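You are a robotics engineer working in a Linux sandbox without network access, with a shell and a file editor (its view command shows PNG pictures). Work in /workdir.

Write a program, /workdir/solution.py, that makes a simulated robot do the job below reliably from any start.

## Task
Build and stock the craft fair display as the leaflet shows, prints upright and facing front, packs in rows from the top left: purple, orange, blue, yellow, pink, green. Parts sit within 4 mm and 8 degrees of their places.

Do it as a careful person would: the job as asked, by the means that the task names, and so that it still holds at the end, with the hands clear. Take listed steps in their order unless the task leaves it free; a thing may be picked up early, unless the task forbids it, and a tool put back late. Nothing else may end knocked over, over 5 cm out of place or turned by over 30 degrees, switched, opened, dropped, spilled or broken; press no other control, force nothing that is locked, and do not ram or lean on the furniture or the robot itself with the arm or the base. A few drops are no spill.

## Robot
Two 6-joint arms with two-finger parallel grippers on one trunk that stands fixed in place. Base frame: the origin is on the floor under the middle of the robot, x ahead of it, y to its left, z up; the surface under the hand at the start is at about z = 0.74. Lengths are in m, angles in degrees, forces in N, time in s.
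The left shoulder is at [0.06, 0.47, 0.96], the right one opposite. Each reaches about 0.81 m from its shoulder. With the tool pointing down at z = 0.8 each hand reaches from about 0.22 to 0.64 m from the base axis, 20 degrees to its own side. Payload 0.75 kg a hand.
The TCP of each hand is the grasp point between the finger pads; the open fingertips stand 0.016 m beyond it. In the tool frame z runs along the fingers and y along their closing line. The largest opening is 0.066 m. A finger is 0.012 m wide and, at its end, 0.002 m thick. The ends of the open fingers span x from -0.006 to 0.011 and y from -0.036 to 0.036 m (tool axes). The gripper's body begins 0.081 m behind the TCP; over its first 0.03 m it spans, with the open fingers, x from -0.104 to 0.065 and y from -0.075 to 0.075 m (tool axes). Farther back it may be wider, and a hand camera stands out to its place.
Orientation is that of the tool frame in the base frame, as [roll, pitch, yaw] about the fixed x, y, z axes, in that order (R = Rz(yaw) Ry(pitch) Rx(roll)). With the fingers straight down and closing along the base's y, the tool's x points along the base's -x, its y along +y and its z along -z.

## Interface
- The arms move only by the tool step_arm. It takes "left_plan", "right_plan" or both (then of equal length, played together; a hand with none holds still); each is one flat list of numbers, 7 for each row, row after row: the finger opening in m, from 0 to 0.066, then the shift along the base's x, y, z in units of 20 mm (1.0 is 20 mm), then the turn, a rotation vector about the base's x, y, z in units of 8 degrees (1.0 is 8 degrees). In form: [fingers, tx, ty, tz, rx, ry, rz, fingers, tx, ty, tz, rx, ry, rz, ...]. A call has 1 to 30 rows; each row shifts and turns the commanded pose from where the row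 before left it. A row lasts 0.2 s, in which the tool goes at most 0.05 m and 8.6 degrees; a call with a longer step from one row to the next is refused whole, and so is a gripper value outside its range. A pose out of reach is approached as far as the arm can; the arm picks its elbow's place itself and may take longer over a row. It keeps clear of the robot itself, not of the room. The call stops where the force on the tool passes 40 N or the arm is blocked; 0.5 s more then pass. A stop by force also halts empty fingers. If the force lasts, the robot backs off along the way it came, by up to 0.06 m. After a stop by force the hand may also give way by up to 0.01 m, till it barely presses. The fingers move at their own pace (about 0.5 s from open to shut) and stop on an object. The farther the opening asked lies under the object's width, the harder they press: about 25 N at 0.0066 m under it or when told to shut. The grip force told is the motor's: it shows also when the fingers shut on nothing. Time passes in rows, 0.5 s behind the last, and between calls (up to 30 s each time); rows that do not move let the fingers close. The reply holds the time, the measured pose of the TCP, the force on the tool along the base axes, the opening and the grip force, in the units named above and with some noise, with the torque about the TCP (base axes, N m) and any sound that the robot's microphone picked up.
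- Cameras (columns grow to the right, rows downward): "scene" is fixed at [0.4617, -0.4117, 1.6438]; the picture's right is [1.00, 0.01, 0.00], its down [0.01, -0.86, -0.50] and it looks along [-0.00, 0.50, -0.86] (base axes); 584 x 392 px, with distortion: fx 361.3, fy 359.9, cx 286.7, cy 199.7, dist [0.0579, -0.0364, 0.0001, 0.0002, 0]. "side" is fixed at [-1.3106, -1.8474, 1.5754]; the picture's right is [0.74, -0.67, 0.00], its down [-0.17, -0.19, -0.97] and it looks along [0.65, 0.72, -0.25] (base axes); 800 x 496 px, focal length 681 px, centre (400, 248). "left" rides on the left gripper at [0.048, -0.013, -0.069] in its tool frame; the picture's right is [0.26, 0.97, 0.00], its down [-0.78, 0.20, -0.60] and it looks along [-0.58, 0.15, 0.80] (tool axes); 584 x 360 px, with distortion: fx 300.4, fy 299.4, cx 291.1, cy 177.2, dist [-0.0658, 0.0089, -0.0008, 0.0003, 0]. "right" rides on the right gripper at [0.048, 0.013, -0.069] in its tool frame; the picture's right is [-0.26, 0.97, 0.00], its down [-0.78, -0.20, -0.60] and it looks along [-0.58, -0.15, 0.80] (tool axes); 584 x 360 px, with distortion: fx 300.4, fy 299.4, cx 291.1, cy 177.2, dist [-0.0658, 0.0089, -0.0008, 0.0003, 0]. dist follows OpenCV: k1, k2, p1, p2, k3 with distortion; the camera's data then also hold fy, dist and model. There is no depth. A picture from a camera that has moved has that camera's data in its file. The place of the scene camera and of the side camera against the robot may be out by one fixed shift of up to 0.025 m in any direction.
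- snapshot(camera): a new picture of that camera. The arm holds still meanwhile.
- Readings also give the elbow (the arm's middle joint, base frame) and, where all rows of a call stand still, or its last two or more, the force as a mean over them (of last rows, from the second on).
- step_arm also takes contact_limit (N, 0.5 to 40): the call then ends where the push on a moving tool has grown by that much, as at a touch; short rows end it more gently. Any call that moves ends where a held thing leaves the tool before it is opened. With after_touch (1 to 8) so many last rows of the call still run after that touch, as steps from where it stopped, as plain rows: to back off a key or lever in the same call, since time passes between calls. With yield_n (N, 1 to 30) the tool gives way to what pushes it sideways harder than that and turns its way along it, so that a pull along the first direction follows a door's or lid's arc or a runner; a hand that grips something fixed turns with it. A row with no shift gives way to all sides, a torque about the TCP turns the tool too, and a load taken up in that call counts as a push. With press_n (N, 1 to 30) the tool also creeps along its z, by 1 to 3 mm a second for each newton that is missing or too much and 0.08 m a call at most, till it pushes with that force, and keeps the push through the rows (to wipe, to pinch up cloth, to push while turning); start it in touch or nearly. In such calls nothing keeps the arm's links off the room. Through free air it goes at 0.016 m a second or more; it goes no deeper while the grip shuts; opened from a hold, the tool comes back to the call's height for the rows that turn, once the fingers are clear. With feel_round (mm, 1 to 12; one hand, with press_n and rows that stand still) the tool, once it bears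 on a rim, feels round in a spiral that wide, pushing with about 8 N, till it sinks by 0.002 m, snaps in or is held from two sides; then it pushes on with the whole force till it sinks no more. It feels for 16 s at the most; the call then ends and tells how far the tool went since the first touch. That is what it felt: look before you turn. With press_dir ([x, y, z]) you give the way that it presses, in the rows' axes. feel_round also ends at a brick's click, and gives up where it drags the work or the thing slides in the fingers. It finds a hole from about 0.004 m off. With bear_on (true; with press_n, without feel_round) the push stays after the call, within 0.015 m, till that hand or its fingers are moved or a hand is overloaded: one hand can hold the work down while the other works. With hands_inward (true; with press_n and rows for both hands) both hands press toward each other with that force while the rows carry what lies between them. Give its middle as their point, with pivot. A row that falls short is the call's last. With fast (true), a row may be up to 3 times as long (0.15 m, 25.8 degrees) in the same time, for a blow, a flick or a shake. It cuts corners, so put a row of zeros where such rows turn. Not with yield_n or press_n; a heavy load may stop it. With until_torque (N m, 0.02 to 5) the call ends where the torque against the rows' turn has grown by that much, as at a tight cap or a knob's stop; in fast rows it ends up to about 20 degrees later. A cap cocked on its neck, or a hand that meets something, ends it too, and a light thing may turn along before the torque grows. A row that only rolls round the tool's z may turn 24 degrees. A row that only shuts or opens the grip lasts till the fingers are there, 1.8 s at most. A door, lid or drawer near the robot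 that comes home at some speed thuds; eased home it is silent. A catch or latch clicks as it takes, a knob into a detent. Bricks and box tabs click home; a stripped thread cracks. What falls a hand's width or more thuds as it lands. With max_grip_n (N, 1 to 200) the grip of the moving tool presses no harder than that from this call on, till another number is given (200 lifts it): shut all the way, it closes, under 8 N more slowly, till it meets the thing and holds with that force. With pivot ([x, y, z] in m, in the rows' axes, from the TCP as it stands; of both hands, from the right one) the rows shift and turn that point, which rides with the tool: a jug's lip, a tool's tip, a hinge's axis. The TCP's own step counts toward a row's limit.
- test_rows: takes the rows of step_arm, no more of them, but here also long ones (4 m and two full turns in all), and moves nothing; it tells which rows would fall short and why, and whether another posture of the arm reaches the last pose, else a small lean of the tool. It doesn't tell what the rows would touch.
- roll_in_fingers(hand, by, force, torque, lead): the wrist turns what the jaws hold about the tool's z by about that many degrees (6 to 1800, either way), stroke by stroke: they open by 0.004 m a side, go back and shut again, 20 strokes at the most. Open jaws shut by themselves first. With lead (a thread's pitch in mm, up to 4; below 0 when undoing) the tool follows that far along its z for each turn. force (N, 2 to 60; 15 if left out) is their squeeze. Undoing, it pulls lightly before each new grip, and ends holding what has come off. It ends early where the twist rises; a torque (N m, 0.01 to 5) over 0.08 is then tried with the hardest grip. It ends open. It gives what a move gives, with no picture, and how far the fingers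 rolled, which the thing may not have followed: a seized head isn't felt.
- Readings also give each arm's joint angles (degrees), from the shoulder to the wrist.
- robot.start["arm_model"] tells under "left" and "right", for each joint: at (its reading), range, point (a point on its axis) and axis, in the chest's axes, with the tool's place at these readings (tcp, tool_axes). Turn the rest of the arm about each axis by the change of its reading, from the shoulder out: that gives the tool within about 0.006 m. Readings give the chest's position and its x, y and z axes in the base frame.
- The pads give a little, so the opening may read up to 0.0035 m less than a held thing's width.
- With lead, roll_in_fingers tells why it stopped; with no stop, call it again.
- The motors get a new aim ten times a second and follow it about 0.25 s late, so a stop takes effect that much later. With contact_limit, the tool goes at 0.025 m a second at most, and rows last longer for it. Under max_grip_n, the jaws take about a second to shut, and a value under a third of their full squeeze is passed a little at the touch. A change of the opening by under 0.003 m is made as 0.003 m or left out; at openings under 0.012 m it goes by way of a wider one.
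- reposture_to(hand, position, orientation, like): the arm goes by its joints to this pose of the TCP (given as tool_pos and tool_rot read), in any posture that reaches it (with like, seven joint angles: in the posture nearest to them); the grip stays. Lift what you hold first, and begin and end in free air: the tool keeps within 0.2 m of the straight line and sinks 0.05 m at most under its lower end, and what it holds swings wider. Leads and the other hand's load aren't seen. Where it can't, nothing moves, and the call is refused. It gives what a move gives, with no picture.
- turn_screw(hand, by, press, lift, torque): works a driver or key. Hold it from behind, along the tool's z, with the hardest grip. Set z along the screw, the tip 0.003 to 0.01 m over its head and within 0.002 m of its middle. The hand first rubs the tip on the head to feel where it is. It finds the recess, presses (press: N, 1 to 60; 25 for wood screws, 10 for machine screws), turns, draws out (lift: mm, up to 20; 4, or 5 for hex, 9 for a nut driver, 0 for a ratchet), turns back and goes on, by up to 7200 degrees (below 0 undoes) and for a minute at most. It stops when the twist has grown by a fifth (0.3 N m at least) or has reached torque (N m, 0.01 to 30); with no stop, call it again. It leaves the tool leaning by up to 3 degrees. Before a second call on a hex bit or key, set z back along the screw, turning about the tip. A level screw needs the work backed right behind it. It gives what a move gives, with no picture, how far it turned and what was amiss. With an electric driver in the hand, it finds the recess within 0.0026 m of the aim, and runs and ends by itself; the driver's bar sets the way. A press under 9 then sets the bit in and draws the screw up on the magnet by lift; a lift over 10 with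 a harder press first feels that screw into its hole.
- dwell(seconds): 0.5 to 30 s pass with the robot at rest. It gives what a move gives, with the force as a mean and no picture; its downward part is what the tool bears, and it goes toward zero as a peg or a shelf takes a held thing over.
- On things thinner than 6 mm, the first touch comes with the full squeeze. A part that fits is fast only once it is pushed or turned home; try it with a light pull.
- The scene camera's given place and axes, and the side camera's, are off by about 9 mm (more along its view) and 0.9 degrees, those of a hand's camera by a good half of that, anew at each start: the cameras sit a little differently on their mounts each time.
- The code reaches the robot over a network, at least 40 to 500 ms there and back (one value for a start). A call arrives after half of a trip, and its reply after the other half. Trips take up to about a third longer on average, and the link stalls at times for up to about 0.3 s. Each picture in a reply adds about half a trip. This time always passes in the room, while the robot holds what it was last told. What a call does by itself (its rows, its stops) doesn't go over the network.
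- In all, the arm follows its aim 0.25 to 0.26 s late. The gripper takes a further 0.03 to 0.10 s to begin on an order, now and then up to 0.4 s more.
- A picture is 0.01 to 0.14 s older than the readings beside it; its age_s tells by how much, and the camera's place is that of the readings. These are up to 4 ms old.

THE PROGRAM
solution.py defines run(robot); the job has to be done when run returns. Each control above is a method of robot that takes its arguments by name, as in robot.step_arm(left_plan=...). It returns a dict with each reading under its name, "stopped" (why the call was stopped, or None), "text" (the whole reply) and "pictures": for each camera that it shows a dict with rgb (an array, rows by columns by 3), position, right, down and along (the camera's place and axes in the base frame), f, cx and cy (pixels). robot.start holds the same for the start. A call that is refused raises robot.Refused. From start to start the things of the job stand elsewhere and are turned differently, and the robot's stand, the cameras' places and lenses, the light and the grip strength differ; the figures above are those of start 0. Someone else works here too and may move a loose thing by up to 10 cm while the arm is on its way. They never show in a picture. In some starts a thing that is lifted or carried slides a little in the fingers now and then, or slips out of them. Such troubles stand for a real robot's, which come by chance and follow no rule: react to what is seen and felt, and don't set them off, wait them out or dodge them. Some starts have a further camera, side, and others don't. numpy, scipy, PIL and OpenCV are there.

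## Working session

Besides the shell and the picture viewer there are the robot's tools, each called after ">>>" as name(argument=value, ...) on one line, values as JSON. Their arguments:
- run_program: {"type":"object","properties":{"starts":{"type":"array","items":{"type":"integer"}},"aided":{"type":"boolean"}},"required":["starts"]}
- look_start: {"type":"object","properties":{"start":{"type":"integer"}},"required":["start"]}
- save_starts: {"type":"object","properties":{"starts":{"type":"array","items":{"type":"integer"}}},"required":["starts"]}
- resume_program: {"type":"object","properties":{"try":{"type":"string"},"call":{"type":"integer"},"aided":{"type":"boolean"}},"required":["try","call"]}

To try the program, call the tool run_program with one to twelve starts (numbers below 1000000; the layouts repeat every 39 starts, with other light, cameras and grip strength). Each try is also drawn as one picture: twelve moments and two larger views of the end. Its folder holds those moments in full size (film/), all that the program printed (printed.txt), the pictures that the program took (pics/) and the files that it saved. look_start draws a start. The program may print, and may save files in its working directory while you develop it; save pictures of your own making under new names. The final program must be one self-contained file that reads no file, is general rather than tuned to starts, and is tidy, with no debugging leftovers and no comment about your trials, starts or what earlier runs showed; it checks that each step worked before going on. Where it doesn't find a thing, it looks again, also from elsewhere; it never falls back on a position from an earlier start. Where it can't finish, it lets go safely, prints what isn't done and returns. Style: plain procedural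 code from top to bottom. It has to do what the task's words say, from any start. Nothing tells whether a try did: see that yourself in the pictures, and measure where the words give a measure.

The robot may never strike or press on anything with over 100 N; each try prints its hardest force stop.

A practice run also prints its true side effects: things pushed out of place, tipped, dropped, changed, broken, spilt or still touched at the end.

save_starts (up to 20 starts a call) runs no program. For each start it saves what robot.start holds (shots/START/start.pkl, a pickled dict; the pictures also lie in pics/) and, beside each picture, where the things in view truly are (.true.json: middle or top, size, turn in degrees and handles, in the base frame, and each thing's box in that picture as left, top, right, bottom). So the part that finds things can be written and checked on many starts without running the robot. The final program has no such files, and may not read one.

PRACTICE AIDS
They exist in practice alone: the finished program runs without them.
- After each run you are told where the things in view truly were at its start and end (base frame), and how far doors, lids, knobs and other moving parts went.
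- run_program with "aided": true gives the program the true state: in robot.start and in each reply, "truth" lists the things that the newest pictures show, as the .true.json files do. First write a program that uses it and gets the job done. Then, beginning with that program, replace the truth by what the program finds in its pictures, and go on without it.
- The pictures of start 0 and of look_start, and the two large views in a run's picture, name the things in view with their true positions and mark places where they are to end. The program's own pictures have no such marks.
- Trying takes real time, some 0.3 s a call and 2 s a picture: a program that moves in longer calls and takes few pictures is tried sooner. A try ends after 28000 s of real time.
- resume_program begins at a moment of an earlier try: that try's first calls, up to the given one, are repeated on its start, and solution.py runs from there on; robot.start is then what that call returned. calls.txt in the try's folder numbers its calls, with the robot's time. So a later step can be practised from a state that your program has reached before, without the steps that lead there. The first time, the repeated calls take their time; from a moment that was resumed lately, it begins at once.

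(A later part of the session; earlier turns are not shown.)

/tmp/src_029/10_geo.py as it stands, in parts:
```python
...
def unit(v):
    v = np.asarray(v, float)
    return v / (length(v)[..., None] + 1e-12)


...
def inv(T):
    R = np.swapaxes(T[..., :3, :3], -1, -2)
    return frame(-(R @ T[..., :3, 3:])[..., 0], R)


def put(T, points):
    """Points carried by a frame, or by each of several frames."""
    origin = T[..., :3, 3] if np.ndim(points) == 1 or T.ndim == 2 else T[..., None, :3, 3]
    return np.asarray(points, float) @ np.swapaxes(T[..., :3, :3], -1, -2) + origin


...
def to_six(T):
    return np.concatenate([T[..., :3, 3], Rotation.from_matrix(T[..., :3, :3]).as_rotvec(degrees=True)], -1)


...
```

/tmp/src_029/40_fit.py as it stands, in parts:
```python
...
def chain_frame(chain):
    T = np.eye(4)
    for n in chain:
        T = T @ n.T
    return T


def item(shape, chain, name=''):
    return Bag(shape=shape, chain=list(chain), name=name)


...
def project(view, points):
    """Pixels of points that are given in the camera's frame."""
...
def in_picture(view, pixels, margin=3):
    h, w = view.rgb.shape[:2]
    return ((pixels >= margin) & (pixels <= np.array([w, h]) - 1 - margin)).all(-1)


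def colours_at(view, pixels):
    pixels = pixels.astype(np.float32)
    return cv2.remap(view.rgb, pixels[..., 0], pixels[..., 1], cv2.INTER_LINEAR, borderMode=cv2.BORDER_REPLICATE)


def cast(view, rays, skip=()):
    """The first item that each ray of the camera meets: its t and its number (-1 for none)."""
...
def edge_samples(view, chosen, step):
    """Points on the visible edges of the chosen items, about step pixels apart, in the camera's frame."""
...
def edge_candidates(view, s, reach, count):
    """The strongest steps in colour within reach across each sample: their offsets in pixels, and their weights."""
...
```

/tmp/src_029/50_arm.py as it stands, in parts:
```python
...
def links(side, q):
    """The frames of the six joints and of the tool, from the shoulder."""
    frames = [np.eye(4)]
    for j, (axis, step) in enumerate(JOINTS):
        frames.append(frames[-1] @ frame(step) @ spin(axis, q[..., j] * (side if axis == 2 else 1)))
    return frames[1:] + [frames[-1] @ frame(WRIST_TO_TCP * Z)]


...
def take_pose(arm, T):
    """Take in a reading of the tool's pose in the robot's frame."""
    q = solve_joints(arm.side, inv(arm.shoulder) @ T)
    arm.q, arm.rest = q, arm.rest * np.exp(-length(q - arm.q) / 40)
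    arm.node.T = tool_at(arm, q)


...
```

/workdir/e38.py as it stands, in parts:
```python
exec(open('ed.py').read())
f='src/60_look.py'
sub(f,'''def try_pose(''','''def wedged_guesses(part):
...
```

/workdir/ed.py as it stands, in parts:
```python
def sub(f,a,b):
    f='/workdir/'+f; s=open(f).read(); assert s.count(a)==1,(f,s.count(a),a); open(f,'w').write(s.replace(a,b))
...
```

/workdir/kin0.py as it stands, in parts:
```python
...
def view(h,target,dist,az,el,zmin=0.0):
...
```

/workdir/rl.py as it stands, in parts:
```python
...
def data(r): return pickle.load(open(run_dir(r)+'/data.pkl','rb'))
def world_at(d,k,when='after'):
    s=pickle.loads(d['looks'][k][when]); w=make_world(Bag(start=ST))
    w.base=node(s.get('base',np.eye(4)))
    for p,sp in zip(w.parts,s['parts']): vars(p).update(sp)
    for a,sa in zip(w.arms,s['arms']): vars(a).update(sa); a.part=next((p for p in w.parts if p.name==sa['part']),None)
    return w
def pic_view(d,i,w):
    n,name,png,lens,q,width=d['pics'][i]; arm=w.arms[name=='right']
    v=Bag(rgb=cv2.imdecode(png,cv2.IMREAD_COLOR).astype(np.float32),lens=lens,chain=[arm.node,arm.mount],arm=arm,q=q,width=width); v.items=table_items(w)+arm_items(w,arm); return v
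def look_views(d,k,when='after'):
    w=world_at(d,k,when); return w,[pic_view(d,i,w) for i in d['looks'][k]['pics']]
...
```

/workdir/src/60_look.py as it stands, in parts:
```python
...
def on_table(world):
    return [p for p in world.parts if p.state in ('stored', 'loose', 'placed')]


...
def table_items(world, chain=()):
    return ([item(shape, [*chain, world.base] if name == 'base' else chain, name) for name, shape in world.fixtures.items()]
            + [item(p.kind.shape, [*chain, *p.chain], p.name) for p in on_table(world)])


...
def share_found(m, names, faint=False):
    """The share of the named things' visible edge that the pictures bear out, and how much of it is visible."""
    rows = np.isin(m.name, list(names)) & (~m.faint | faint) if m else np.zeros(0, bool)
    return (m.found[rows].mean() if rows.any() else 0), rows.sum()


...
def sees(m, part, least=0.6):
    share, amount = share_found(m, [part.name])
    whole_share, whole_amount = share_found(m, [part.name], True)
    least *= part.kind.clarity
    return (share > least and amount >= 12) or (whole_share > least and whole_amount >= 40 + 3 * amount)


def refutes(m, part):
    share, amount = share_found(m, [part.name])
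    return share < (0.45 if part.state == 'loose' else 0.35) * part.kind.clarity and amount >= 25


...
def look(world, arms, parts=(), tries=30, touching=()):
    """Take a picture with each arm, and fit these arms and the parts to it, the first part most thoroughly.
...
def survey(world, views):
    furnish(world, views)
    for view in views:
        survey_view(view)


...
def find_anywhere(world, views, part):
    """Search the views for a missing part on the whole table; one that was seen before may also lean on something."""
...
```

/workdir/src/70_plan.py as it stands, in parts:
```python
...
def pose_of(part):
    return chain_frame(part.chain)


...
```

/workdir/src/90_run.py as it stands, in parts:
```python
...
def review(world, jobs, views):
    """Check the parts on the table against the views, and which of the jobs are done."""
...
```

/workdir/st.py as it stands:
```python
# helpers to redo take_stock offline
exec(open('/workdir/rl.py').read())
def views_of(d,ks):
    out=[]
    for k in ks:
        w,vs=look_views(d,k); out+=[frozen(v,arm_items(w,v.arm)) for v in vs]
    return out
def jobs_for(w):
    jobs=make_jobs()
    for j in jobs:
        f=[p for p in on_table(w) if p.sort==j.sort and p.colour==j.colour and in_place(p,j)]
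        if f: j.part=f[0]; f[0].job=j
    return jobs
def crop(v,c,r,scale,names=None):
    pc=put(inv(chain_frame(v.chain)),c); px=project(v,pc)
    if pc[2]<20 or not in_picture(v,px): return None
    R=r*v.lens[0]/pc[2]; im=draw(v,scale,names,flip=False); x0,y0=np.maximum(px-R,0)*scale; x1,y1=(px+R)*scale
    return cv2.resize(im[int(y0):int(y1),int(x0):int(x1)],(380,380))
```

View /workdir/runs/030_start129/film.png

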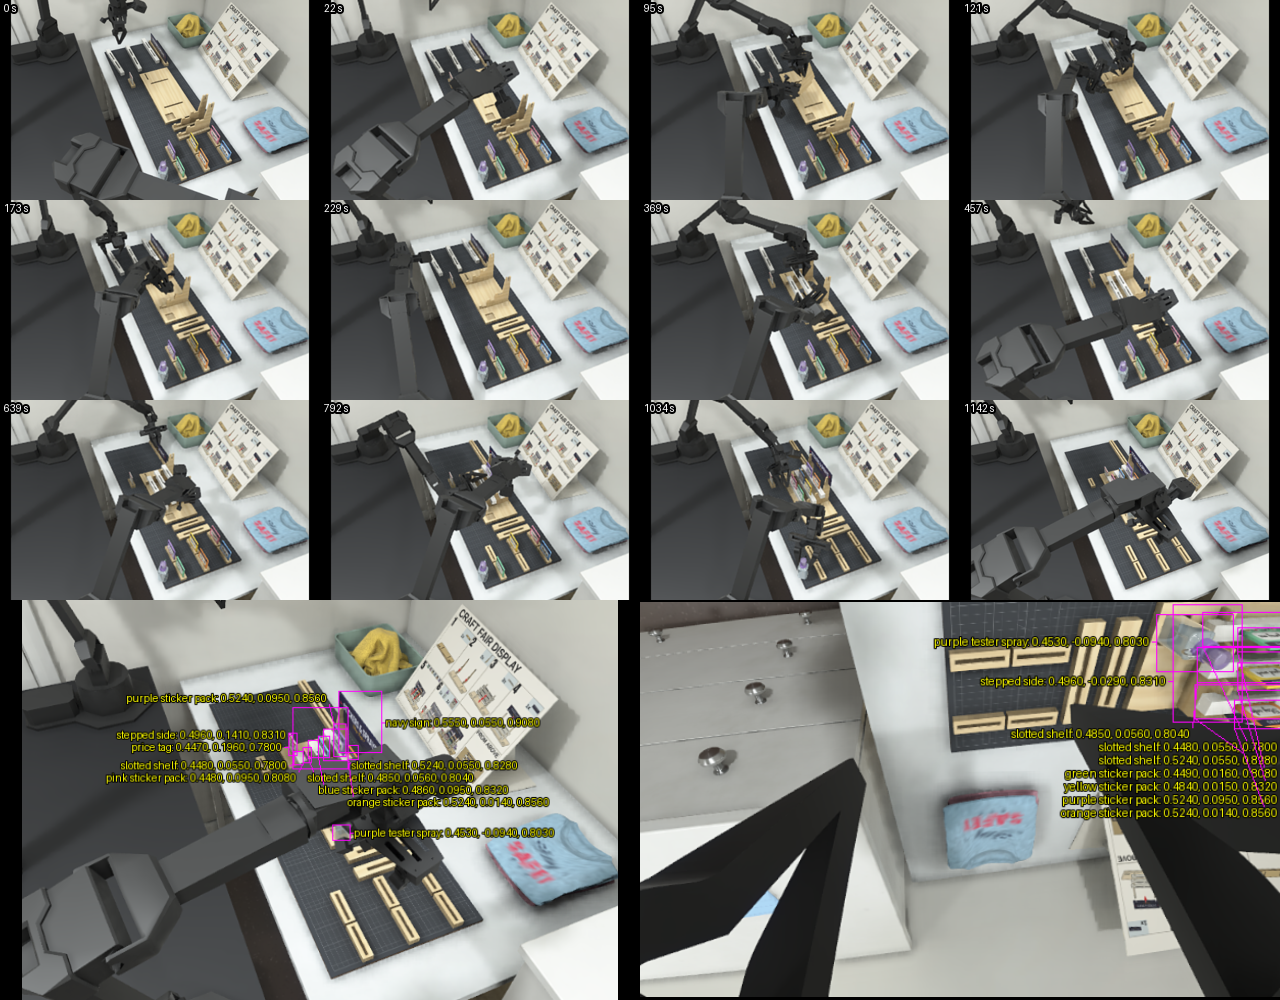

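```bash
cd /workdir && grep "look#\|TAKE_STOCK\|PICK_UP\|REFUTED" runs/030_start129/log.txt | awk '$1>260 && $1<500' | cut -c1-120 | grep -v "  r \[" | head -60
```

```text
 272.7   look#29 n100 0.9s known 0.98/196 l [ 0.4  0.1  0.2  0.1  0.  -0. ]
 293.1   look#30 n109 1.6s known 0.98/345 r [ 1.   0.5  0.9  0.1  0.  -0. ] l [ 0.5  0.4  0.4  0.1  0.1 -0. ]
 305.9   look#31 n117 1.4s known 0.99/311 r [ 0.3  0.8  0.7  0.   0.  -0.1] l [ 0.1 -0.   0.3 -0.1 -0.1  0. ]
 312.2   look#32 n121 1.6s known 0.98/446 r [ 0.2  0.2  0.4 -0.1 -0.   0.1] l [-0.2  0.2 -0.5 -0.1 -0.  -0. ]
 312.2 PICK_UP shelf 1 left cost 7.3 lean0 sink0 w20 p[ 0  0 15] a[ 0.   -0.26 -0.97] c[ 0.   -0.97  0.26] real 715
 325.4   look#33 n124 1.8s known 1.00/102 l [ 0.3  0.4  0.2  0.1 -0.  -0. ]
 325.4 TAKE_STOCK
 332.7   look#34 n126 0.2s known 0.94/410 l [ 0.3  0.1 -0.3  0.1  0.   0. ]
 332.7   look#35 n127 0.3s known 0.87/617 r [-0.5  1.4 -0.3  0.1 -0.1 -0.1]
 338.0   look#36 n129 0.2s known 0.98/470 l [ 0.6  0.1  0.1  0.1 -0.  -0. ]
 338.0   look#37 n130 0.3s known 0.96/926 r [ 0.1  0.5 -0.1 -0.  -0.1  0. ]
 338.0 PICK_UP shelf 3 left cost 13.7 lean-16 sink0 w20 p[ 0 12 19] a[ 0. -0. -1.] c[ 0. -1.  0.] real 751
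 349.8   look#38 n132 0.5s known 0.95/128 l [-0.2  0.3 -0.2 -0.  -0.  -0.1]
 368.8   look#39 n140 2.0s known 0.99/656 r [0.4 0.4 1.1 0.  0.  0. ] l [-0.5  0.1 -0.1 -0.   0.  -0.1]
 394.0   look#40 n154 1.7s known 0.98/682 r [ 0.4  0.3  0.5  0.   0.  -0. ] l [-0.5  0.  -0.1  0.1  0.1 -0. ]
 401.1   look#41 n158 1.7s known 0.98/736 r [ 0.   0.2  0.5  0.  -0.   0.1] l [-0.2  0.1 -0.7  0.1  0.  -0. ]
 401.1 PICK_UP shelf 1 left cost 23.5 lean0 sink0 w20 p[  0 -12   4] a[0. 0. 1.] c[0. 1. 0.] real 836
 411.9   look#42 n160 1.0s known 0.96/297 l [ 0.   0.1  0.2  0.   0.  -0. ]
 424.9 TAKE_STOCK
 429.2   look#43 n168 0.2s known 0.91/444 l [-0.5  0.  -0.2 -0.1  0.1 -0. ]
 429.2        REFUTED shelf 1 loose 0.37/30
 429.2   look#44 n169 0.2s known 0.92/736 r [-0.5  1.1 -0.4  0.  -0.1 -0. ]
 434.3   look#45 n171 0.2s known 0.97/370 l [ 0.   0.1 -0.4  0.   0.1  0. ]
 434.3   look#46 n172 0.2s known 0.94/794 r [ 0.2  0.  -0.1 -0.1 -0.   0. ]
 434.3 PICK_UP shelf 1 left cost 24.5 lean0 sink0 w20 p[ 0 12  4] a[0. 0. 1.] c[0. 1. 0.] real 879
 444.9   look#47 n174 0.6s known 0.98/144 l [-0.1 -0.1 -0.2 -0.   0.   0. ]
 444.9 TAKE_STOCK
 450.0   look#48 n176 0.2s known 0.96/358 l [-0.2  0.1 -0.6 -0.   0.1 -0. ]
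 450.0   look#49 n177 0.3s known 0.92/855 r [ 0.  -0.2  0.2  0.   0.  -0. ]
 456.8   look#50 n179 0.2s known 0.98/577 l [ 0.1  0.3 -0.2  0.1  0.   0. ]
 456.8   look#51 n180 0.2s known 0.92/655 r [ 0.4  0.1 -0.1  0.1  0.  -0. ]
 461.8   look#52 n182 0.3s known 0.94/816 r [ 0.2  0.1 -0.2 -0.   0.1 -0. ]
 461.8 TAKE_STOCK
 473.3   look#53 n184 0.2s known 0.92/534 l [ 0.5  0.3 -0.1  0.1  0.1  0. ]
 473.3   look#54 n185 0.2s known 0.94/835 r [ 0.   0.   0.2  0.  -0.  -0. ]
 478.6   look#55 n187 0.2s known 0.97/453 l [ 0.1 -0.1  0.1  0.   0.   0. ]
 478.6   look#56 n188 0.2s known 0.95/679 r [ 0.4  0.3 -0.2  0.   0.1 -0. ]
 484.7   look#57 n190 0.2s known 0.92/666 l [ 0.1  0.1  0.1  0.1  0.1 -0. ]
 484.7   look#58 n191 0.2s known 0.89/630 r [-0.3  0.8 -0.2 -0.  -0.  -0. ]
 484.7 TAKE_STOCK
 496.7   look#59 n193 0.2s known 0.97/545 l [ 0.1 -0.  -0.1  0.   0.1  0. ]
 496.7   look#60 n194 0.2s known 0.95/678 r [-0.4  0.8  0.  -0.  -0.1 -0. ]
```

```bash
cd /workdir && OMP_NUM_THREADS=1 python rl.py 030_start129 '[29,33,34,36,42,45,47,50,57]' 3 1.0
```

```text
(no output)
```

View /workdir/v/m.png

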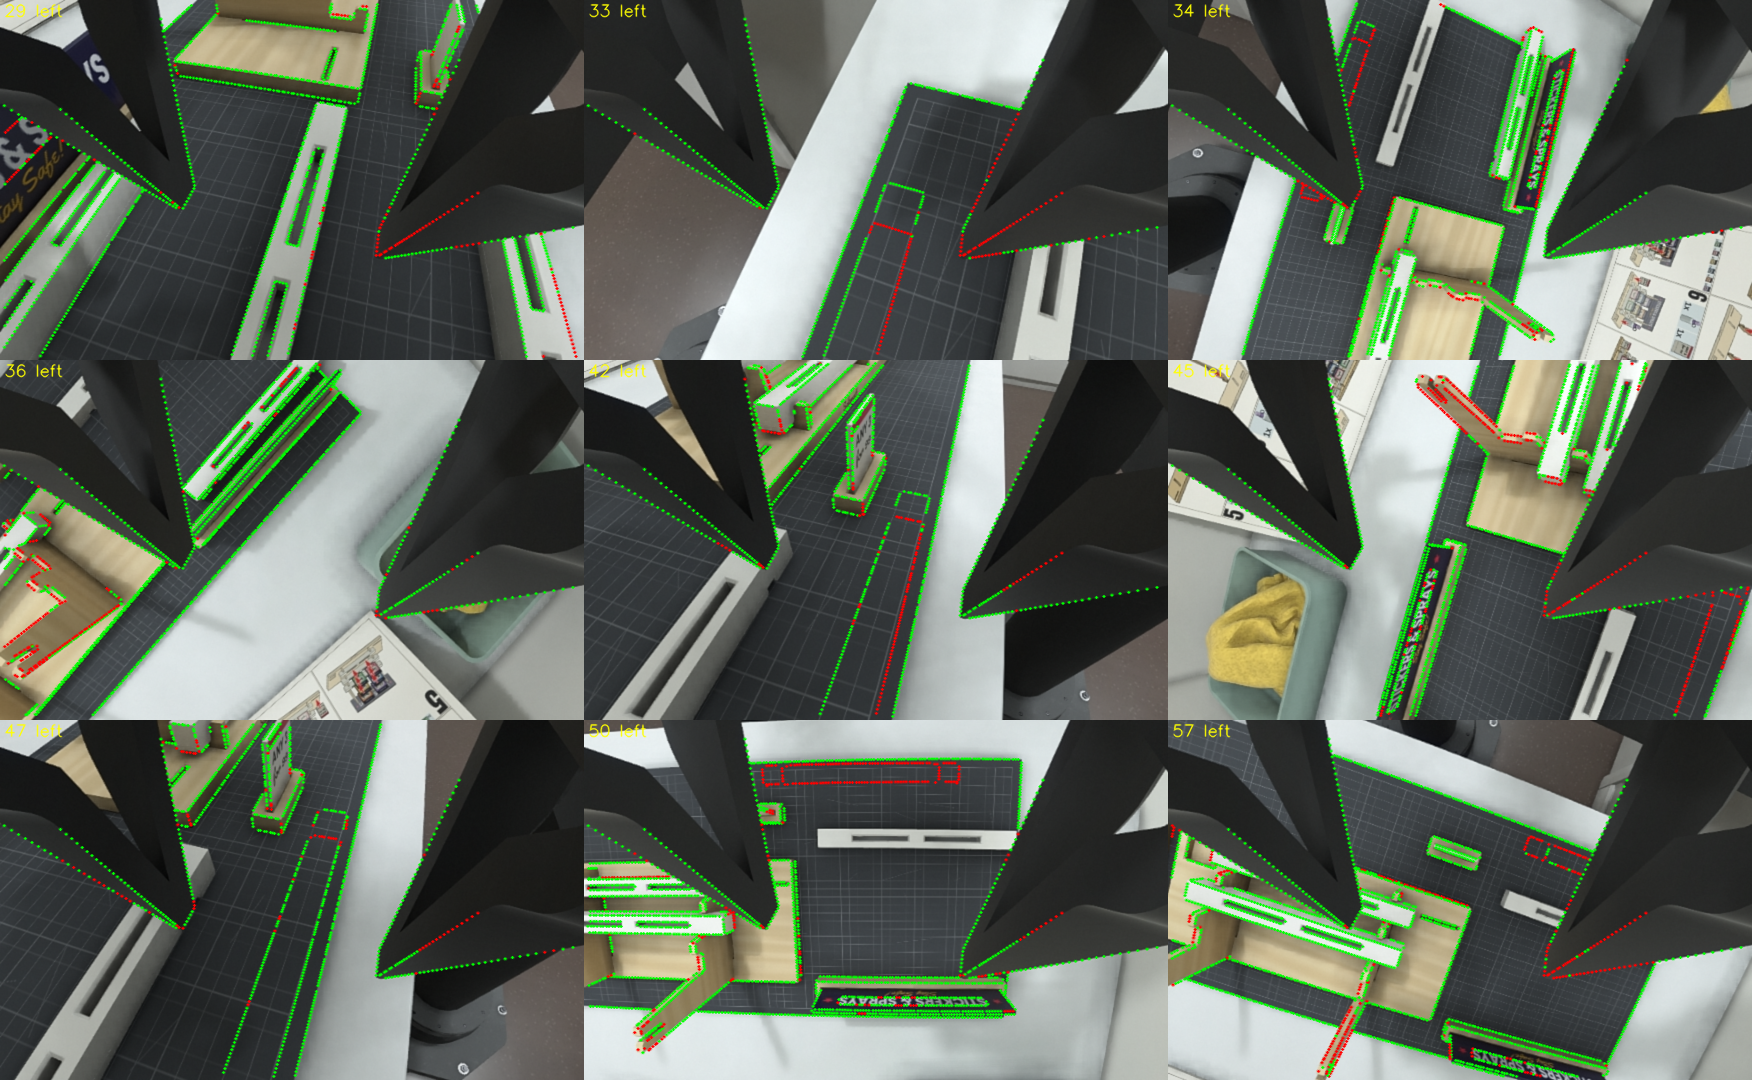

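```bash
cd /workdir && cat src/40_fit.py; sed -n 1,56p src/20_shape.py
```

```text
# ---------------------------------------------------------------- fitting shapes to pictures
# A node is a frame with a Gaussian prior. A view has a chain of nodes that leads to its camera,
# and items: shapes, each with the chain of nodes that leads to it.

EDGE_NOISE, SHAPE_ERROR, HUE_BOOST = 1.2, 0.22, 1.7


def node(T, sigma=None, cov=None):
    if sigma is not None:
        cov = np.diag(np.square(np.asarray(sigma, float)))
    return Bag(T=T.copy(), T0=T.copy(), cov=cov, post=cov)


def spread(mm, degrees):
    return [mm] * 3 + [degrees] * 3


def chain_frame(chain):
    T = np.eye(4)
    for n in chain:
        T = T @ n.T
    return T


def item(shape, chain, name=''):
    return Bag(shape=shape, chain=list(chain), name=name)


def make_view(picture, chain):
    lens = (picture['f'], picture.get('fy', picture['f']), picture['cx'], picture['cy'],
            np.array(picture.get('dist', np.zeros(5)), float))
    return Bag(rgb=np.asarray(picture['rgb'], np.float32), lens=lens, chain=list(chain), items=[])


def project(view, points):
    """Pixels of points that are given in the camera's frame."""
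    fx, fy, cx, cy, (k1, k2, p1, p2, k3) = view.lens
    x, y = (points[..., i] / np.maximum(points[..., 2], 1.0) for i in (0, 1))
    r2 = np.minimum(x * x + y * y, 2.0)
    k = 1 + r2 * (k1 + r2 * (k2 + r2 * k3))
    return np.stack([fx * (x * k + 2 * p1 * x * y + p2 * (r2 + 2 * x * x)) + cx,
                     fy * (y * k + p1 * (r2 + 2 * y * y) + 2 * p2 * x * y) + cy], -1)


def pixel_rays(view, pixels):
    fx, fy, cx, cy, dist = view.lens
    K = np.array([[fx, 0, cx], [0, fy, cy], [0, 0, 1]])
    xy = cv2.undistortPoints(np.asarray(pixels, float).reshape(-1, 1, 2), K, dist).reshape(-1, 2)
    return np.c_[xy, np.ones(len(xy))]


def in_picture(view, pixels, margin=3):
    h, w = view.rgb.shape[:2]
    return ((pixels >= margin) & (pixels <= np.array([w, h]) - 1 - margin)).all(-1)


def colours_at(view, pixels):
    pixels = pixels.astype(np.float32)
    return cv2.remap(view.rgb, pixels[..., 0], pixels[..., 1], cv2.INTER_LINEAR, borderMode=cv2.BORDER_REPLICATE)


def cast(view, rays, skip=()):
    """The first item that each ray of the camera meets: its t and its number (-1 for none)."""
    camera = chain_frame(view.chain)
    first, which = np.full(len(rays), np.inf), np.full(len(rays), -1)
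    for k, it in enumerate(view.items):
        if it.name not in skip:
            T = inv(chain_frame(it.chain)) @ camera
            t = ray_hits(it.shape, T[:3, 3], rays @ T[:3, :3].T)
            which[t < first] = k
            first = np.minimum(first, t)
    return first, which


def edge_samples(view, chosen, step):
    """Points on the visible edges of the chosen items, about step pixels apart, in the camera's frame."""
    to_camera = inv(chain_frame(view.chain))
    rows = []
    for k in chosen:
        s, T = view.items[k].shape, to_camera @ chain_frame(view.items[k].chain)
        sight = unit(inv(T)[:3, 3] - s.p)
        f1, f2 = (sight * s.n1).sum(1), (sight * s.n2).sum(1)
        seen = np.choose(s.rule.astype(int),
                         [np.maximum(f1, f2) > 0.03, f1 > 0.03, (f1 > 0.03) & (f2 < 0), f1 * f2 < 0, f1 > 0.28])
        p = put(T, s.p)
        i = np.flatnonzero(seen & (p[:, 2] > 15) & in_picture(view, project(view, p)))
        along = s.along[i] @ T[:3, :3].T
        run = project(view, p[i] + along * 0.05) - project(view, p[i] - along * 0.05)
        scale = length(run) * 10
        keep = (np.diff(np.floor(np.cumsum(scale * SPACING) / step), prepend=0) > 0) & (s.end[i] * scale > 1.5)
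        i, run = i[keep], unit(run[keep])
        upward = np.where((f1 > f2)[i, None], s.n1[i], s.n2[i]) @ chain_frame(view.items[k].chain)[2, :3]
        rows.append(np.c_[p[i], put(T, s.p[i] + s.lift[i]), s.dark[i] @ T[:3, :3].T, run[:, 1], -run[:, 0],
                          np.full(len(i), k), i, (f1[i] > 0) & (f2[i] > 0) & (s.rule[i] < 4), (upward > 0.9) & (s.rule[i] == 0)])
    rows = np.vstack(rows)
    p, probe, dark, normal = rows[:, :3], rows[:, 3:6], rows[:, 6:9], rows[:, 9:11]
    own = rows[:, 11].astype(int)
    aside = np.c_[normal, np.zeros(len(p))] * probe[:, 2:] * 2.5 / view.lens[0]
    t, which = cast(view, np.vstack([probe, p + aside, p - aside]))
    t, which = t.reshape(3, -1), which.reshape(3, -1)
    covered = (t[1:] < 0.97) & (which[1:] != own)
    keep = (t[0] > 0.999) & ~covered.any(0)
    tones = np.array([it.shape.tone for it in view.items] + [MIXED])[which]
    polarity = np.where(tones[1] * tones[2] < 0, np.sign(tones[1]), 0)
    alike = (tones[1] == tones[2]) & ((tones[1] == DARK) | ((tones[1] == WOODEN) & (rows[:, 14] > 0)))
    towards_dark = ((project(view, p + 0.1 * dark) - project(view, p)) * normal).sum(1)
    polarity = np.where(np.abs(dark).sum(1) > 0, -np.sign(towards_dark), polarity)
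    return Bag(p=p[keep], normal=normal[keep], item=own[keep], sample=rows[keep, 12].astype(int),
               faint=((rows[:, 13] > 0) | alike)[keep], polarity=polarity[keep], pixel=project(view, p[keep]))


def edge_candidates(view, s, reach, count):
    """The strongest steps in colour within reach across each sample: their offsets in pixels, and their weights."""
    offsets = np.arange(-int(np.max(reach)) - 1.5, int(np.max(reach)) + 1.6, 0.5)
    line = s.pixel[:, None] + offsets[:, None] * s.normal[:, None]
    run = np.c_[-s.normal[:, 1], s.normal[:, 0]][:, None]
    strips = [colours_at(view, line + k * run) for k in (-2, -1, 0, 1, 2)]
    strips = [strip + HUE_BOOST * (strip - strip.mean(2, keepdims=True)) for strip in strips]
    profile = sum(strips) / 5
    rise = profile[:, 3:] - profile[:, :-3]
    size = np.sqrt((rise ** 2).mean(2))
    slant = np.sqrt(((strips[3] + strips[4] - strips[0] - strips[1]) ** 2).mean(2))[:, 1:-2] / 4
    before, middle, after = size[:, :-2], size[:, 1:-1], size[:, 2:]
    contrast = middle / (4 + 0.035 * profile[:, 2:-3].mean(2))
    weight = np.clip(contrast - 0.6, 0, None) ** 2
    weight = weight / (weight + 2) / (1 + (slant[:, 1:-1] / (0.45 * middle + 1)) ** 4)
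    weight *= (middle >= before) & (middle > after) & in_picture(view, line[:, 2:-3], 2)
    weight *= np.where(rise[:, 1:-1].sum(2) * s.polarity[:, None] < 0, 0.03, 1)
    weight *= 0.4 + 0.6 * middle / (cv2.dilate(middle, np.ones((1, 13))) + 1e-6)
    weight *= np.abs(offsets[2:-3] + 0.25) <= np.reshape(reach, (-1, 1))
    fine = 0.25 * (before - after) / np.minimum(before - 2 * middle + after, -1e-6)
    best = np.argsort(-weight, 1)[:, :count]
    where = offsets[2:-3] + 0.25 + np.clip(fine, -0.25, 0.25)
    return np.take_along_axis(where, best, 1), np.take_along_axis(weight, best, 1)


def edge_pull(view, s):
    """How far each sample moves along its normal, in pixels, for each mm along the camera's axes."""
    nudge = 0.05 * np.eye(3)[:, None]
    return ((project(view, s.p + nudge) - project(view, s.p - nudge)) * s.normal).sum(2).T * 10


def edge_jacobian(view, s, free):
    """How far each sample moves along its normal, in pixels, for each motion of each free node."""
    pull = edge_pull(view, s)
    to_camera = inv(chain_frame(view.chain))
    J = np.zeros((len(s.p), 6 * len(free)))
    chains = [(view.chain, np.ones(len(s.p), bool), -1)]
    chains += [(view.items[k].chain, s.item == k, 1) for k in np.unique(s.item)]
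    for chain, rows, sign in chains:
        T = to_camera
        for n in chain:
            T = T @ n.T
            for j in [j for j, f in enumerate(free) if f is n]:
                J[rows, 6 * j:6 * j + 3] += sign * pull[rows] @ T[:3, :3]
                lever = np.cross(s.p[rows] - T[:3, 3], pull[rows])
                J[rows, 6 * j + 3:6 * j + 6] += sign * np.radians(lever @ T[:3, :3])
    return J


def moves_with(view, it, free):
    return any(any(n is f for n in it.chain) != any(n is f for n in view.chain) for f in free)


def measure(views, free, names, cov, step, most):
    """Look for the edges of the named items (all, without names) as far as cov lets them stray."""
    parts = []
    for v, view in enumerate(views):
        chosen = [k for k, it in enumerate(view.items)
                  if len(it.shape.p) and (names is None or it.name in names) and moves_with(view, it, free)]
        s = edge_samples(view, chosen, step) if chosen else None
        if s is None or not len(s.p):
            continue
        J = edge_jacobian(view, s, free)
        stray = np.sqrt(((J @ cov) * J).sum(1))
        play = SHAPE_ERROR * view.lens[0] / s.p[:, 2]
        where, weight = edge_candidates(view, s, np.clip(3 * stray + 2.5 + 2 * play, 3, 70), most)
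        parts.append((J, where, weight, stray, play, np.array([view.items[k].name for k in s.item]), s.faint,
                      np.full(len(J), v), s.pixel, s.normal, s.sample))
    if not parts:
        return None
    fields = ('J', 'where', 'weight', 'stray', 'play', 'name', 'faint', 'view', 'pixel', 'normal', 'sample')
    return Bag(**{f: np.concatenate(column) for f, column in zip(fields, zip(*parts))})


def settle(m, starts, mean, info, widths):
    """Pull each start toward the edge candidates, ever more narrowly. Gives the results and their scores."""
    d, J = starts.copy(), m.J
    outer = (J[:, :, None] * J[:, None, :]).reshape(len(J), -1) if len(d) > 1 else None
    for width in widths:
        width = np.hypot(np.reshape(width, (-1, 1)), m.play).astype(np.float32)
        miss = (m.where[None] - (d @ J.T)[:, :, None]).astype(np.float32)
        like = m.weight * np.exp(-0.5 * (miss / width[..., None]) ** 2)
        total = like.sum(2) + 0.12
        trust = np.where(m.faint, 0.5, 1) / np.maximum(EDGE_NOISE, 2 * width) ** 2
        w, pull = like.sum(2) / total * trust, (like * miss).sum(2) / total * trust
        A = info + ((w @ outer).reshape(len(d), *info.shape) if len(d) > 1 else ((J.T * w) @ J)[None])
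        d = d + np.linalg.solve(A, (pull @ J + (mean - d) @ info)[..., None])[..., 0]
    score = np.log(total / 0.12).sum(1) - 1.5 * (((d - mean) @ info) * (d - mean)).sum(1)
    return d, score, A, like.sum(2)


def fit(views, free, names=None, tries=40, rounds=3, settled=(), reach=1):
    """Move the free nodes until the items' edges lie on the edges in the pictures. With tries, reach times
    their priors is searched first, but for the settled nodes. Gives the last measurement, or None."""
    size = 6 * len(free)
    prior = np.zeros((size, size))
    for j, n in enumerate(free):
        prior[6 * j:6 * j + 6, 6 * j:6 * j + 6] = n.cov
    info, rng, m = np.linalg.inv(prior), np.random.default_rng(0), None
    searched = reach * np.repeat([all(n is not other for other in settled) for n in free], 6)
    for k in range(rounds):
        mean = np.concatenate([to_six(inv(n.T) @ n.T0) for n in free])
        wide = k == 0 and tries > 0
        m = measure(views, free, names, prior * np.outer(searched, searched) * wide, 7 if wide else 4, 5 if wide else 2)
        if m is None:
            return None
        if wide:
            starts = rng.standard_normal((tries, size)) @ np.linalg.cholesky(prior).T * searched
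            starts[0] = 0
            top = np.clip(np.sqrt((m.stray ** 2).sum() / (1 + (m.stray > 0).sum())) * 0.35, 1.5, 8)
            d, score, A, like = settle(m, starts, mean, info, np.geomspace(np.resize([top, top, 0.5 * top + 0.4], tries), 0.8, 10))
        else:
            d, score, A, like = settle(m, np.zeros((1, size)), mean, info,
                                       [1.5, 1.2, 1, 0.8, 0.6] if k < rounds - 1 else [0.8, 0.6, 0.45, 0.45, 0.45])
        best = np.argmax(score)
        m.cov, m.score, m.found = np.linalg.inv(A[best]), score[best], like[best] > 0.1
        for j, n in enumerate(free):
            n.T = n.T @ from_six(d[best, 6 * j:6 * j + 6])
            n.post = m.cov[6 * j:6 * j + 6, 6 * j:6 * j + 6]
    return m


# ---------------------------------------------------------------- shapes: convex solids and edges

SPACING = 1.5
DARK, MIXED, LIGHT, WOODEN = -1, 0, 1, 2


def around(middle, half):
    return middle - half, middle + half


def corners(x, y, z):
    return np.array(list(itertools.product(x, y, z)), float)


def edge(a, b, n1, n2, dark=(0, 0, 0), lift=(0, 0, 0), rule=0, runs_on=0):
    """An edge between two faces. dark points to its darker side, if known; lift leads out of the solid.
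    rule 0: seen with either face; 1: with the first; 2: with the first while the second is turned away;
    3: with just one of them, as the outline of a round thing is; 4: a printed line, seen unless the view grazes it.
    runs_on: how far a curve goes on beyond its ends."""
    return np.r_[a, b, unit(n1), unit(n2), dark, lift, rule, runs_on].astype(float)


def prism_edges(profile, axis, lo, hi):
    """Edges of a counter-clockwise profile drawn out along an axis; the profile uses the two other axes."""
    u, v = [np.eye(3)[i] for i in range(3) if i != axis]
    w = np.eye(3)[axis]
    points = [a * u + b * v for a, b in profile]
    normals = []
    for a, b in zip(points, points[1:] + points[:1]):
        normals.append(unit(((b - a) @ v) * u - ((b - a) @ u) * v))
    out = []
    for i, (a, b) in enumerate(zip(points, points[1:] + points[:1])):
        out.append(edge(a + lo * w, b + lo * w, normals[i], -w))
        out.append(edge(a + hi * w, b + hi * w, normals[i], w))
        if normals[i] @ normals[i - 1] < 0.5:
            out.append(edge(a + lo * w, a + hi * w, normals[i], normals[i - 1]))
    return out


def box_edges(x, y, z):
    return prism_edges([(x[0], y[0]), (x[1], y[0]), (x[1], y[1]), (x[0], y[1])], 2, *z)


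def slot_edges(x, y, top, chamfer):
    """The rim of a chamfered slot in a level face."""
    out = []
    ring = np.array([(x[0], y[0], top), (x[1], y[0], top), (x[1], y[1], top), (x[0], y[1], top)], float)
    for a, b in zip(ring, np.roll(ring, -1, 0)):
        inward = np.cross(Z, unit(b - a))
        slope = inward + Z
        out.append(edge(a - chamfer * Z, b - chamfer * Z, slope, inward, inward, chamfer * Z, rule=1))
        out.append(edge(a - chamfer * inward, b - chamfer * inward, Z, slope, inward, rule=2))
    return out
```

```bash
cd /workdir && cat > g8.py <<'EOF'
exec(open('st.py').read())
import collections
def light(view,s):
    grey=view.rgb.max(2); ref=np.percentile(grey[::4,::4],97)
    run=np.c_[-s.normal[:,1],s.normal[:,0]]
    v=[np.min([colours_at(view,(s.pixel+k*d*s.normal)[None])[0].max(1) for d in (1.5,3.5)],0) for k in (-1,1)]
    return np.max(v,0)/ref, ref
S=collections.defaultdict(list); W=collections.defaultdict(list); refs=[]
for r in sorted(glob.glob('/workdir/runs/030_start*'))+sorted(glob.glob('/workdir/runs/029_start*'))[:6]:
    r=r.split('/')[-1]; d=data(r); rr=[]
    for k in range(0,len(d['looks']),2):
        w,vs=look_views(d,k)
        for v in vs:
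            ch=[i for i,it in enumerate(v.items) if any(p.name==it.name for p in w.parts)]
            s=edge_samples(v,ch,4)
            if len(s.p)<5: continue
            wh,we=edge_candidates(v,s,3,2); ok=(we*np.exp(-.5*(wh/.5)**2)).sum(1)>.1
            L,ref=light(v,s); rr.append(ref)
            for p in w.parts:
                rows=np.array([v.items[i].name==p.name for i in s.item])&ok
                if rows.sum()>12:
                    S[p.sort,p.state]+=list(L[rows]); W[p.sort,p.state].append((np.percentile(L[rows],70),r,k))
            # bare mat
            pts=np.c_[np.random.uniform(-185,125,300),np.random.uniform(-430,430,300),np.zeros(300)]
            loc=put(inv(chain_frame(v.chain)),pts); px=project(v,loc); good=in_picture(v,px,6)&(loc[:,2]>30)
            if good.sum()>10:
                t,which=cast(v,loc[good]); mat=np.array([i>=0 and v.items[i].name=='mat' for i in which])
                if mat.sum()>10:
                    L,_=light(v,Bag(pixel=px[good][mat],normal=unit(np.random.normal(size=(mat.sum(),2))))); S['mat','']+=list(L); W['mat',''].append((np.percentile(L,70),r,k))
    print(r,np.percentile(rr,[0,5,50,100]).round(),flush=True)
for key in sorted(S):
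    print(key,len(S[key]),np.percentile(S[key],[1,5,10,25,50,75,90,99]).round(2),'whole',np.percentile([x[0] for x in W[key]],[0,1,5,50,95,99,100]).round(2))
    print('    ',[(round(a,2),b[-3:],c) for a,b,c in sorted(W[key])[:4]])
EOF
OMP_NUM_THREADS=1 timeout 570 python g8.py
```

```text
030_start112 [193. 201. 228. 255.]
030_start117 [175. 208. 228. 255.]
030_start124 [155. 170. 204. 234.]
030_start125 [204. 218. 245. 255.]
030_start126 [157. 175. 219. 255.]
030_start127 [154. 163. 188. 245.]
030_start128 [208. 222. 234. 255.]
030_start129 [198. 206. 228. 255.]
030_start130 [187. 194. 212. 255.]
030_start131 [169. 191. 236. 255.]
030_start132 [162. 174. 192. 237.]
030_start133 [171. 177. 201. 253.]
029_start112 [188. 199. 227. 255.]
029_start113 [155. 169. 191. 248.]
029_start114 [165. 175. 205. 239.]
029_start115 [193. 200. 234. 255.]
029_start116 [180. 187. 232. 255.]
029_start117 [212. 213. 224. 232.]
('mat', '') 47899 [0.16 0.2  0.22 0.25 0.29 0.33 0.39 0.93] whole [0.21 0.24 0.26 0.31 0.39 0.44 0.74]
     [(np.float32(0.21), '131', 24), (np.float32(0.22), '112', 48), (np.float32(0.22), '112', 40), (np.float32(0.23), '132', 8)]
('pack', 'held') 38572 [0.17 0.32 0.47 0.63 0.77 0.88 0.96 1.05] whole [0.5  0.55 0.67 0.85 0.99 1.03 1.08]
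     [(np.float32(0.5), '113', 48), (np.float32(0.5), '133', 58), (np.float32(0.54), '112', 72), (np.float32(0.55), '112', 40)]
('pack', 'placed') 69564 [0.23 0.4  0.49 0.63 0.76 0.88 0.96 1.07] whole [0.26 0.5  0.56 0.82 0.99 1.03 1.08]
     [(np.float32(0.26), '115', 52), (np.float32(0.38), '129', 112), (np.float32(0.44), '113', 80), (np.float32(0.45), '113', 80)]
('pack', 'stored') 25792 [0.28 0.42 0.49 0.6  0.73 0.84 0.94 1.05] whole [0.39 0.45 0.59 0.79 1.   1.03 1.08]
     [(np.float32(0.39), '112', 6), (np.float32(0.4), '113', 60), (np.float32(0.42), '115', 50), (np.float32(0.42), '125', 54)]
('shelf', 'held') 26926 [0.33 0.41 0.46 0.57 0.75 0.92 0.99 1.06] whole [0.67 0.71 0.73 0.87 1.   1.01 1.02]
     [(np.float32(0.67), '112', 58), (np.float32(0.71), '126', 38), (np.float32(0.71), '114', 22), (np.float32(0.72), '112', 44)]
('shelf', 'loose') 21620 [0.23 0.32 0.43 0.69 0.87 0.95 1.01 1.08] whole [0.27 0.43 0.68 0.91 1.04 1.07 1.08]
     [(np.float32(0.27), '129', 34), (np.float32(0.28), '129', 42), (np.float32(0.41), '124', 18), (np.float32(0.51), '126', 18)]
('shelf', 'placed') 212724 [0.35 0.46 0.54 0.69 0.82 0.94 1.   1.08] whole [0.27 0.55 0.67 0.9  1.02 1.06 1.17]
     [(np.float32(0.27), '128', 40), (np.float32(0.4), '126', 72), (np.float32(0.44), '128', 58), (np.float32(0.46), '116', 60)]
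('side', 'held') 9262 [0.22 0.41 0.49 0.62 0.77 0.87 0.95 1.  ] whole [0.67 0.7  0.73 0.82 0.95 0.98 1.  ]
     [(np.float32(0.67), '115', 10), (np.float32(0.72), '131', 16), (np.float32(0.72), '113', 14), (np.float32(0.73), '114', 14)]
('side', 'placed') 62018 [0.3  0.45 0.52 0.63 0.75 0.84 0.93 1.02] whole [0.31 0.55 0.63 0.8  0.95 1.   1.08]
     [(np.float32(0.31), '125', 42), (np.float32(0.41), '130', 40), (np.float32(0.48), '114', 48), (np.float32(0.5), '131', 68)]
('side', 'stored') 5023 [0.39 0.49 0.54 0.64 0.76 0.85 0.93 1.04] whole [0.56 0.58 0.62 0.82 0.93 0.96 0.99]
     [(np.float32(0.56), '112', 4), (np.float32(0.59), '132', 6), (np.float32(0.6), '132', 2), (np.float32(0.62), '117', 6)]
('sign', 'held') 6008 [0.14 0.2  0.23 0.33 0.53 0.79 0.9  1.01] whole [0.36 0.38 0.42 0.65 0.84 0.87 0.87]
     [(np.float32(0.36), '112', 30), (np.float32(0.41), '114', 30), (np.float32(0.42), '112', 62), (np.float32(0.44), '113', 38)]
('sign', 'placed') 28772 [0.2  0.26 0.3  0.39 0.66 0.84 0.95 1.07] whole [0.21 0.31 0.4  0.82 1.01 1.07 1.14]
     [(np.float32(0.21), '130', 46), (np.float32(0.28), '131', 74), (np.float32(0.3), '126', 86), (np.float32(0.31), '116', 50)]
('sign', 'stored') 18020 [0.2  0.24 0.26 0.32 0.51 0.7  0.8  0.95] whole [0.27 0.33 0.42 0.68 0.86 0.92 0.96]
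     [(np.float32(0.27), '130', 10), (np.float32(0.32), '127', 4), (np.float32(0.33), '128', 28), (np.float32(0.35), '126', 32)]
('spray', 'held') 3967 [0.26 0.35 0.39 0.49 0.6  0.73 0.86 1.02] whole [0.58 0.59 0.6  0.69 0.81 0.86 0.87]
     [(np.float32(0.58), '126', 76), (np.float32(0.6), '113', 70), (np.float32(0.6), '117', 70), (np.float32(0.62), '115', 60)]
('spray', 'loose') 12537 [0.31 0.37 0.4  0.46 0.6  0.77 0.95 1.07] whole [0.41 0.42 0.44 0.71 0.97 1.   1.06]
     [(np.float32(0.41), '113', 64), (np.float32(0.42), '132', 38), (np.float32(0.42), '133', 42), (np.float32(0.42), '113', 34)]
('spray', 'placed') 3685 [0.41 0.48 0.52 0.61 0.7  0.81 0.93 1.03] whole [0.61 0.62 0.66 0.8  0.92 0.98 0.99]
     [(np.float32(0.61), '113', 80), (np.float32(0.62), '124', 72), (np.float32(0.65), '130', 72), (np.float32(0.66), '113', 78)]
('tag', 'held') 2403 [0.29 0.38 0.44 0.58 0.73 0.89 0.99 1.07] whole [0.52 0.53 0.56 0.84 1.   1.   1.  ]
     [(np.float32(0.52), '129', 112), (np.float32(0.56), '128', 66), (np.float32(0.57), '126', 80), (np.float32(0.6), '129', 112)]
('tag', 'placed') 1983 [0.34 0.49 0.56 0.65 0.8  0.99 1.07 1.24] whole [0.48 0.51 0.59 0.79 1.09 1.19 1.24]
     [(np.float32(0.48), '126', 82), (np.float32(0.55), '115', 74), (np.float32(0.59), '131', 74), (np.float32(0.59), '131', 70)]
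('tag', 'stored') 7772 [0.3  0.44 0.49 0.56 0.66 0.81 0.92 1.03] whole [0.44 0.48 0.53 0.67 0.95 1.   1.03]
     [(np.float32(0.44), '126', 2), (np.float32(0.46), '114', 32), (np.float32(0.47), '127', 2), (np.float32(0.51), '114', 56)]
```

```bash
cd /workdir && cp -r src /tmp/src_030 && python - <<'EOF'
exec(open('ed.py').read())
sub('src/40_fit.py','''def item(shape, chain, name=''):
    return Bag(shape=shape, chain=list(chain), name=name)
''','''def item(shape, chain, name='', pale=False):
    return Bag(shape=shape, chain=list(chain), name=name, pale=pale)
''')
sub('src/40_fit.py','''def edge_pull(view, s):''','''def in_the_dark(view, s):
    """The samples of pale items that lie where the picture is dark, and so can only be on the mat's printed lines."""
    dark = np.zeros(len(s.p), bool)
    for rows in [s.item == k for k in np.unique(s.item) if view.items[k].pale]:
        beside = colours_at(view, s.pixel[rows] + np.reshape([-3.5, -1.5, 1.5, 3.5], (4, 1, 1)) * s.normal[rows]).max(2)
        dark[rows] = np.percentile(beside.reshape(2, 2, -1).min(1).max(0), 70) < 0.42 * np.percentile(view.rgb[::8, ::8].max(2), 97)
    return dark


def edge_pull(view, s):''')
sub('src/40_fit.py','''                      np.full(len(J), v), s.pixel, s.normal, s.sample))''','''                      in_the_dark(view, s), np.full(len(J), v), s.pixel))''')
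sub('src/40_fit.py',''''faint', 'view', 'pixel', 'normal', 'sample')''',''''faint', 'dark', 'view', 'pixel')''')
sub('src/40_fit.py','''like[best] > 0.1
''','''(like[best] > 0.1) & ~m.dark
''')
sub('src/60_look.py','''            + [item(p.kind.shape, [*chain, *p.chain], p.name) for p in on_table(world)])''',
'''            + [item(p.kind.shape, [*chain, *p.chain], p.name, p.state == 'loose' and p.sort not in ('sign', 'spray'))
               for p in on_table(world)])''')
EOF
grep -n "\.sample\|m\.normal\|m\.score\|m\.stray\|\.post" src/*.py tail.py | cut -c1-150
cat > g9.py <<'EOF'
exec(open('st.py').read())
def relook(d,k):
    L=d['looks'][k]; w=world_at(d,k,'before'); it=iter(L['pics'])
    global hand_view
    def hv(world,arm):
        v=pic_view(d,next(it),world); take_pose(arm,arm.shoulder@links(arm.side,v.q)[-1]); return Bag(rgb=v.rgb,lens=v.lens,chain=[arm.node,arm.mount],items=[])
    hand_view=hv
    arms=[w.arms[n=='right'] for n in L['arms']]; parts=[next(p for p in w.parts if p.name==n) for n in L['parts']]
    m=look(w,arms,parts)
    for p in parts: print(k,p.name,p.state,'%.2f/%d'%share_found(m,[p.name]),sees(m,p),refutes(m,p),to_six(pose_of(p)).round(1))
if __name__=='__main__':
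    d=data('030_start129')
    for k in (29,33,38,42,47): relook(d,k)
    views=views_of(d,range(34,38)); w=world_at(d,33,'before'); w.arms=world_at(d,37).arms; jobs=jobs_for(w)
    review(w,jobs,views); print([(p.name,p.state,to_six(pose_of(p)).round(1)) for p in w.parts if p.sort=='shelf'])
    p=w.parts[8]; survey(w,views); find_anywhere(w,views,p); print(p.state,to_six(pose_of(p)).round(1))
EOF
OMP_NUM_THREADS=1 python g9.py
```

```text
src/40_fit.py:231:            top = np.clip(np.sqrt((m.stray ** 2).sum() / (1 + (m.stray > 0).sum())) * 0.35, 1.5, 8)
src/40_fit.py:237:        m.cov, m.score, m.found = np.linalg.inv(A[best]), score[best], (like[best] > 0.1) & ~m.dark
src/40_fit.py:240:            n.post = m.cov[6 * j:6 * j + 6, 6 * j:6 * j + 6]
src/50_arm.py:92:    found = np.linalg.inv(np.linalg.inv(n.post) - 0.999 * prior)
29 shelf 2 loose 1.00/120 True False [-59.7 312.9   0.7   0.3  -0.7   0. ]
29 shelf 1 loose 0.73/83 True False [-168.6  315.9   -0.5    0.2    0.3    3.6]
29 shelf 3 loose 1.00/125 True False [ 49.  342.5   0.   -0.2  -0.3   0.8]
33 shelf 1 loose 0.00/42 False True [-168.6  315.9   -0.5    0.2    0.3    3.6]
38 shelf 3 loose 0.88/162 True False [ 48.8 341.7   0.6  -0.3   0.    0.9]
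42 shelf 1 loose 0.00/43 False True [-167.6  252.4   19.7    1.6 -179.     8.3]
47 shelf 1 loose 0.00/45 False True [-172.9  250.7   18.1    0.9 -179.3   -3.4]
[('shelf 1', 'missing', array([-168.6,  315.9,   -0.5,    0.2,    0.3,    3.6])), ('shelf 2', 'placed', array([-48.1,   0.5,  20.7,  -0. ,   0.1,   0. ])), ('shelf 3', 'loose', array([ 49.1, 341.8,   0.3,   0.2,  -0.7,   1.1]))]
loose [-98.9 313.4   3.3   0.3  -0.9  -0.8]
```

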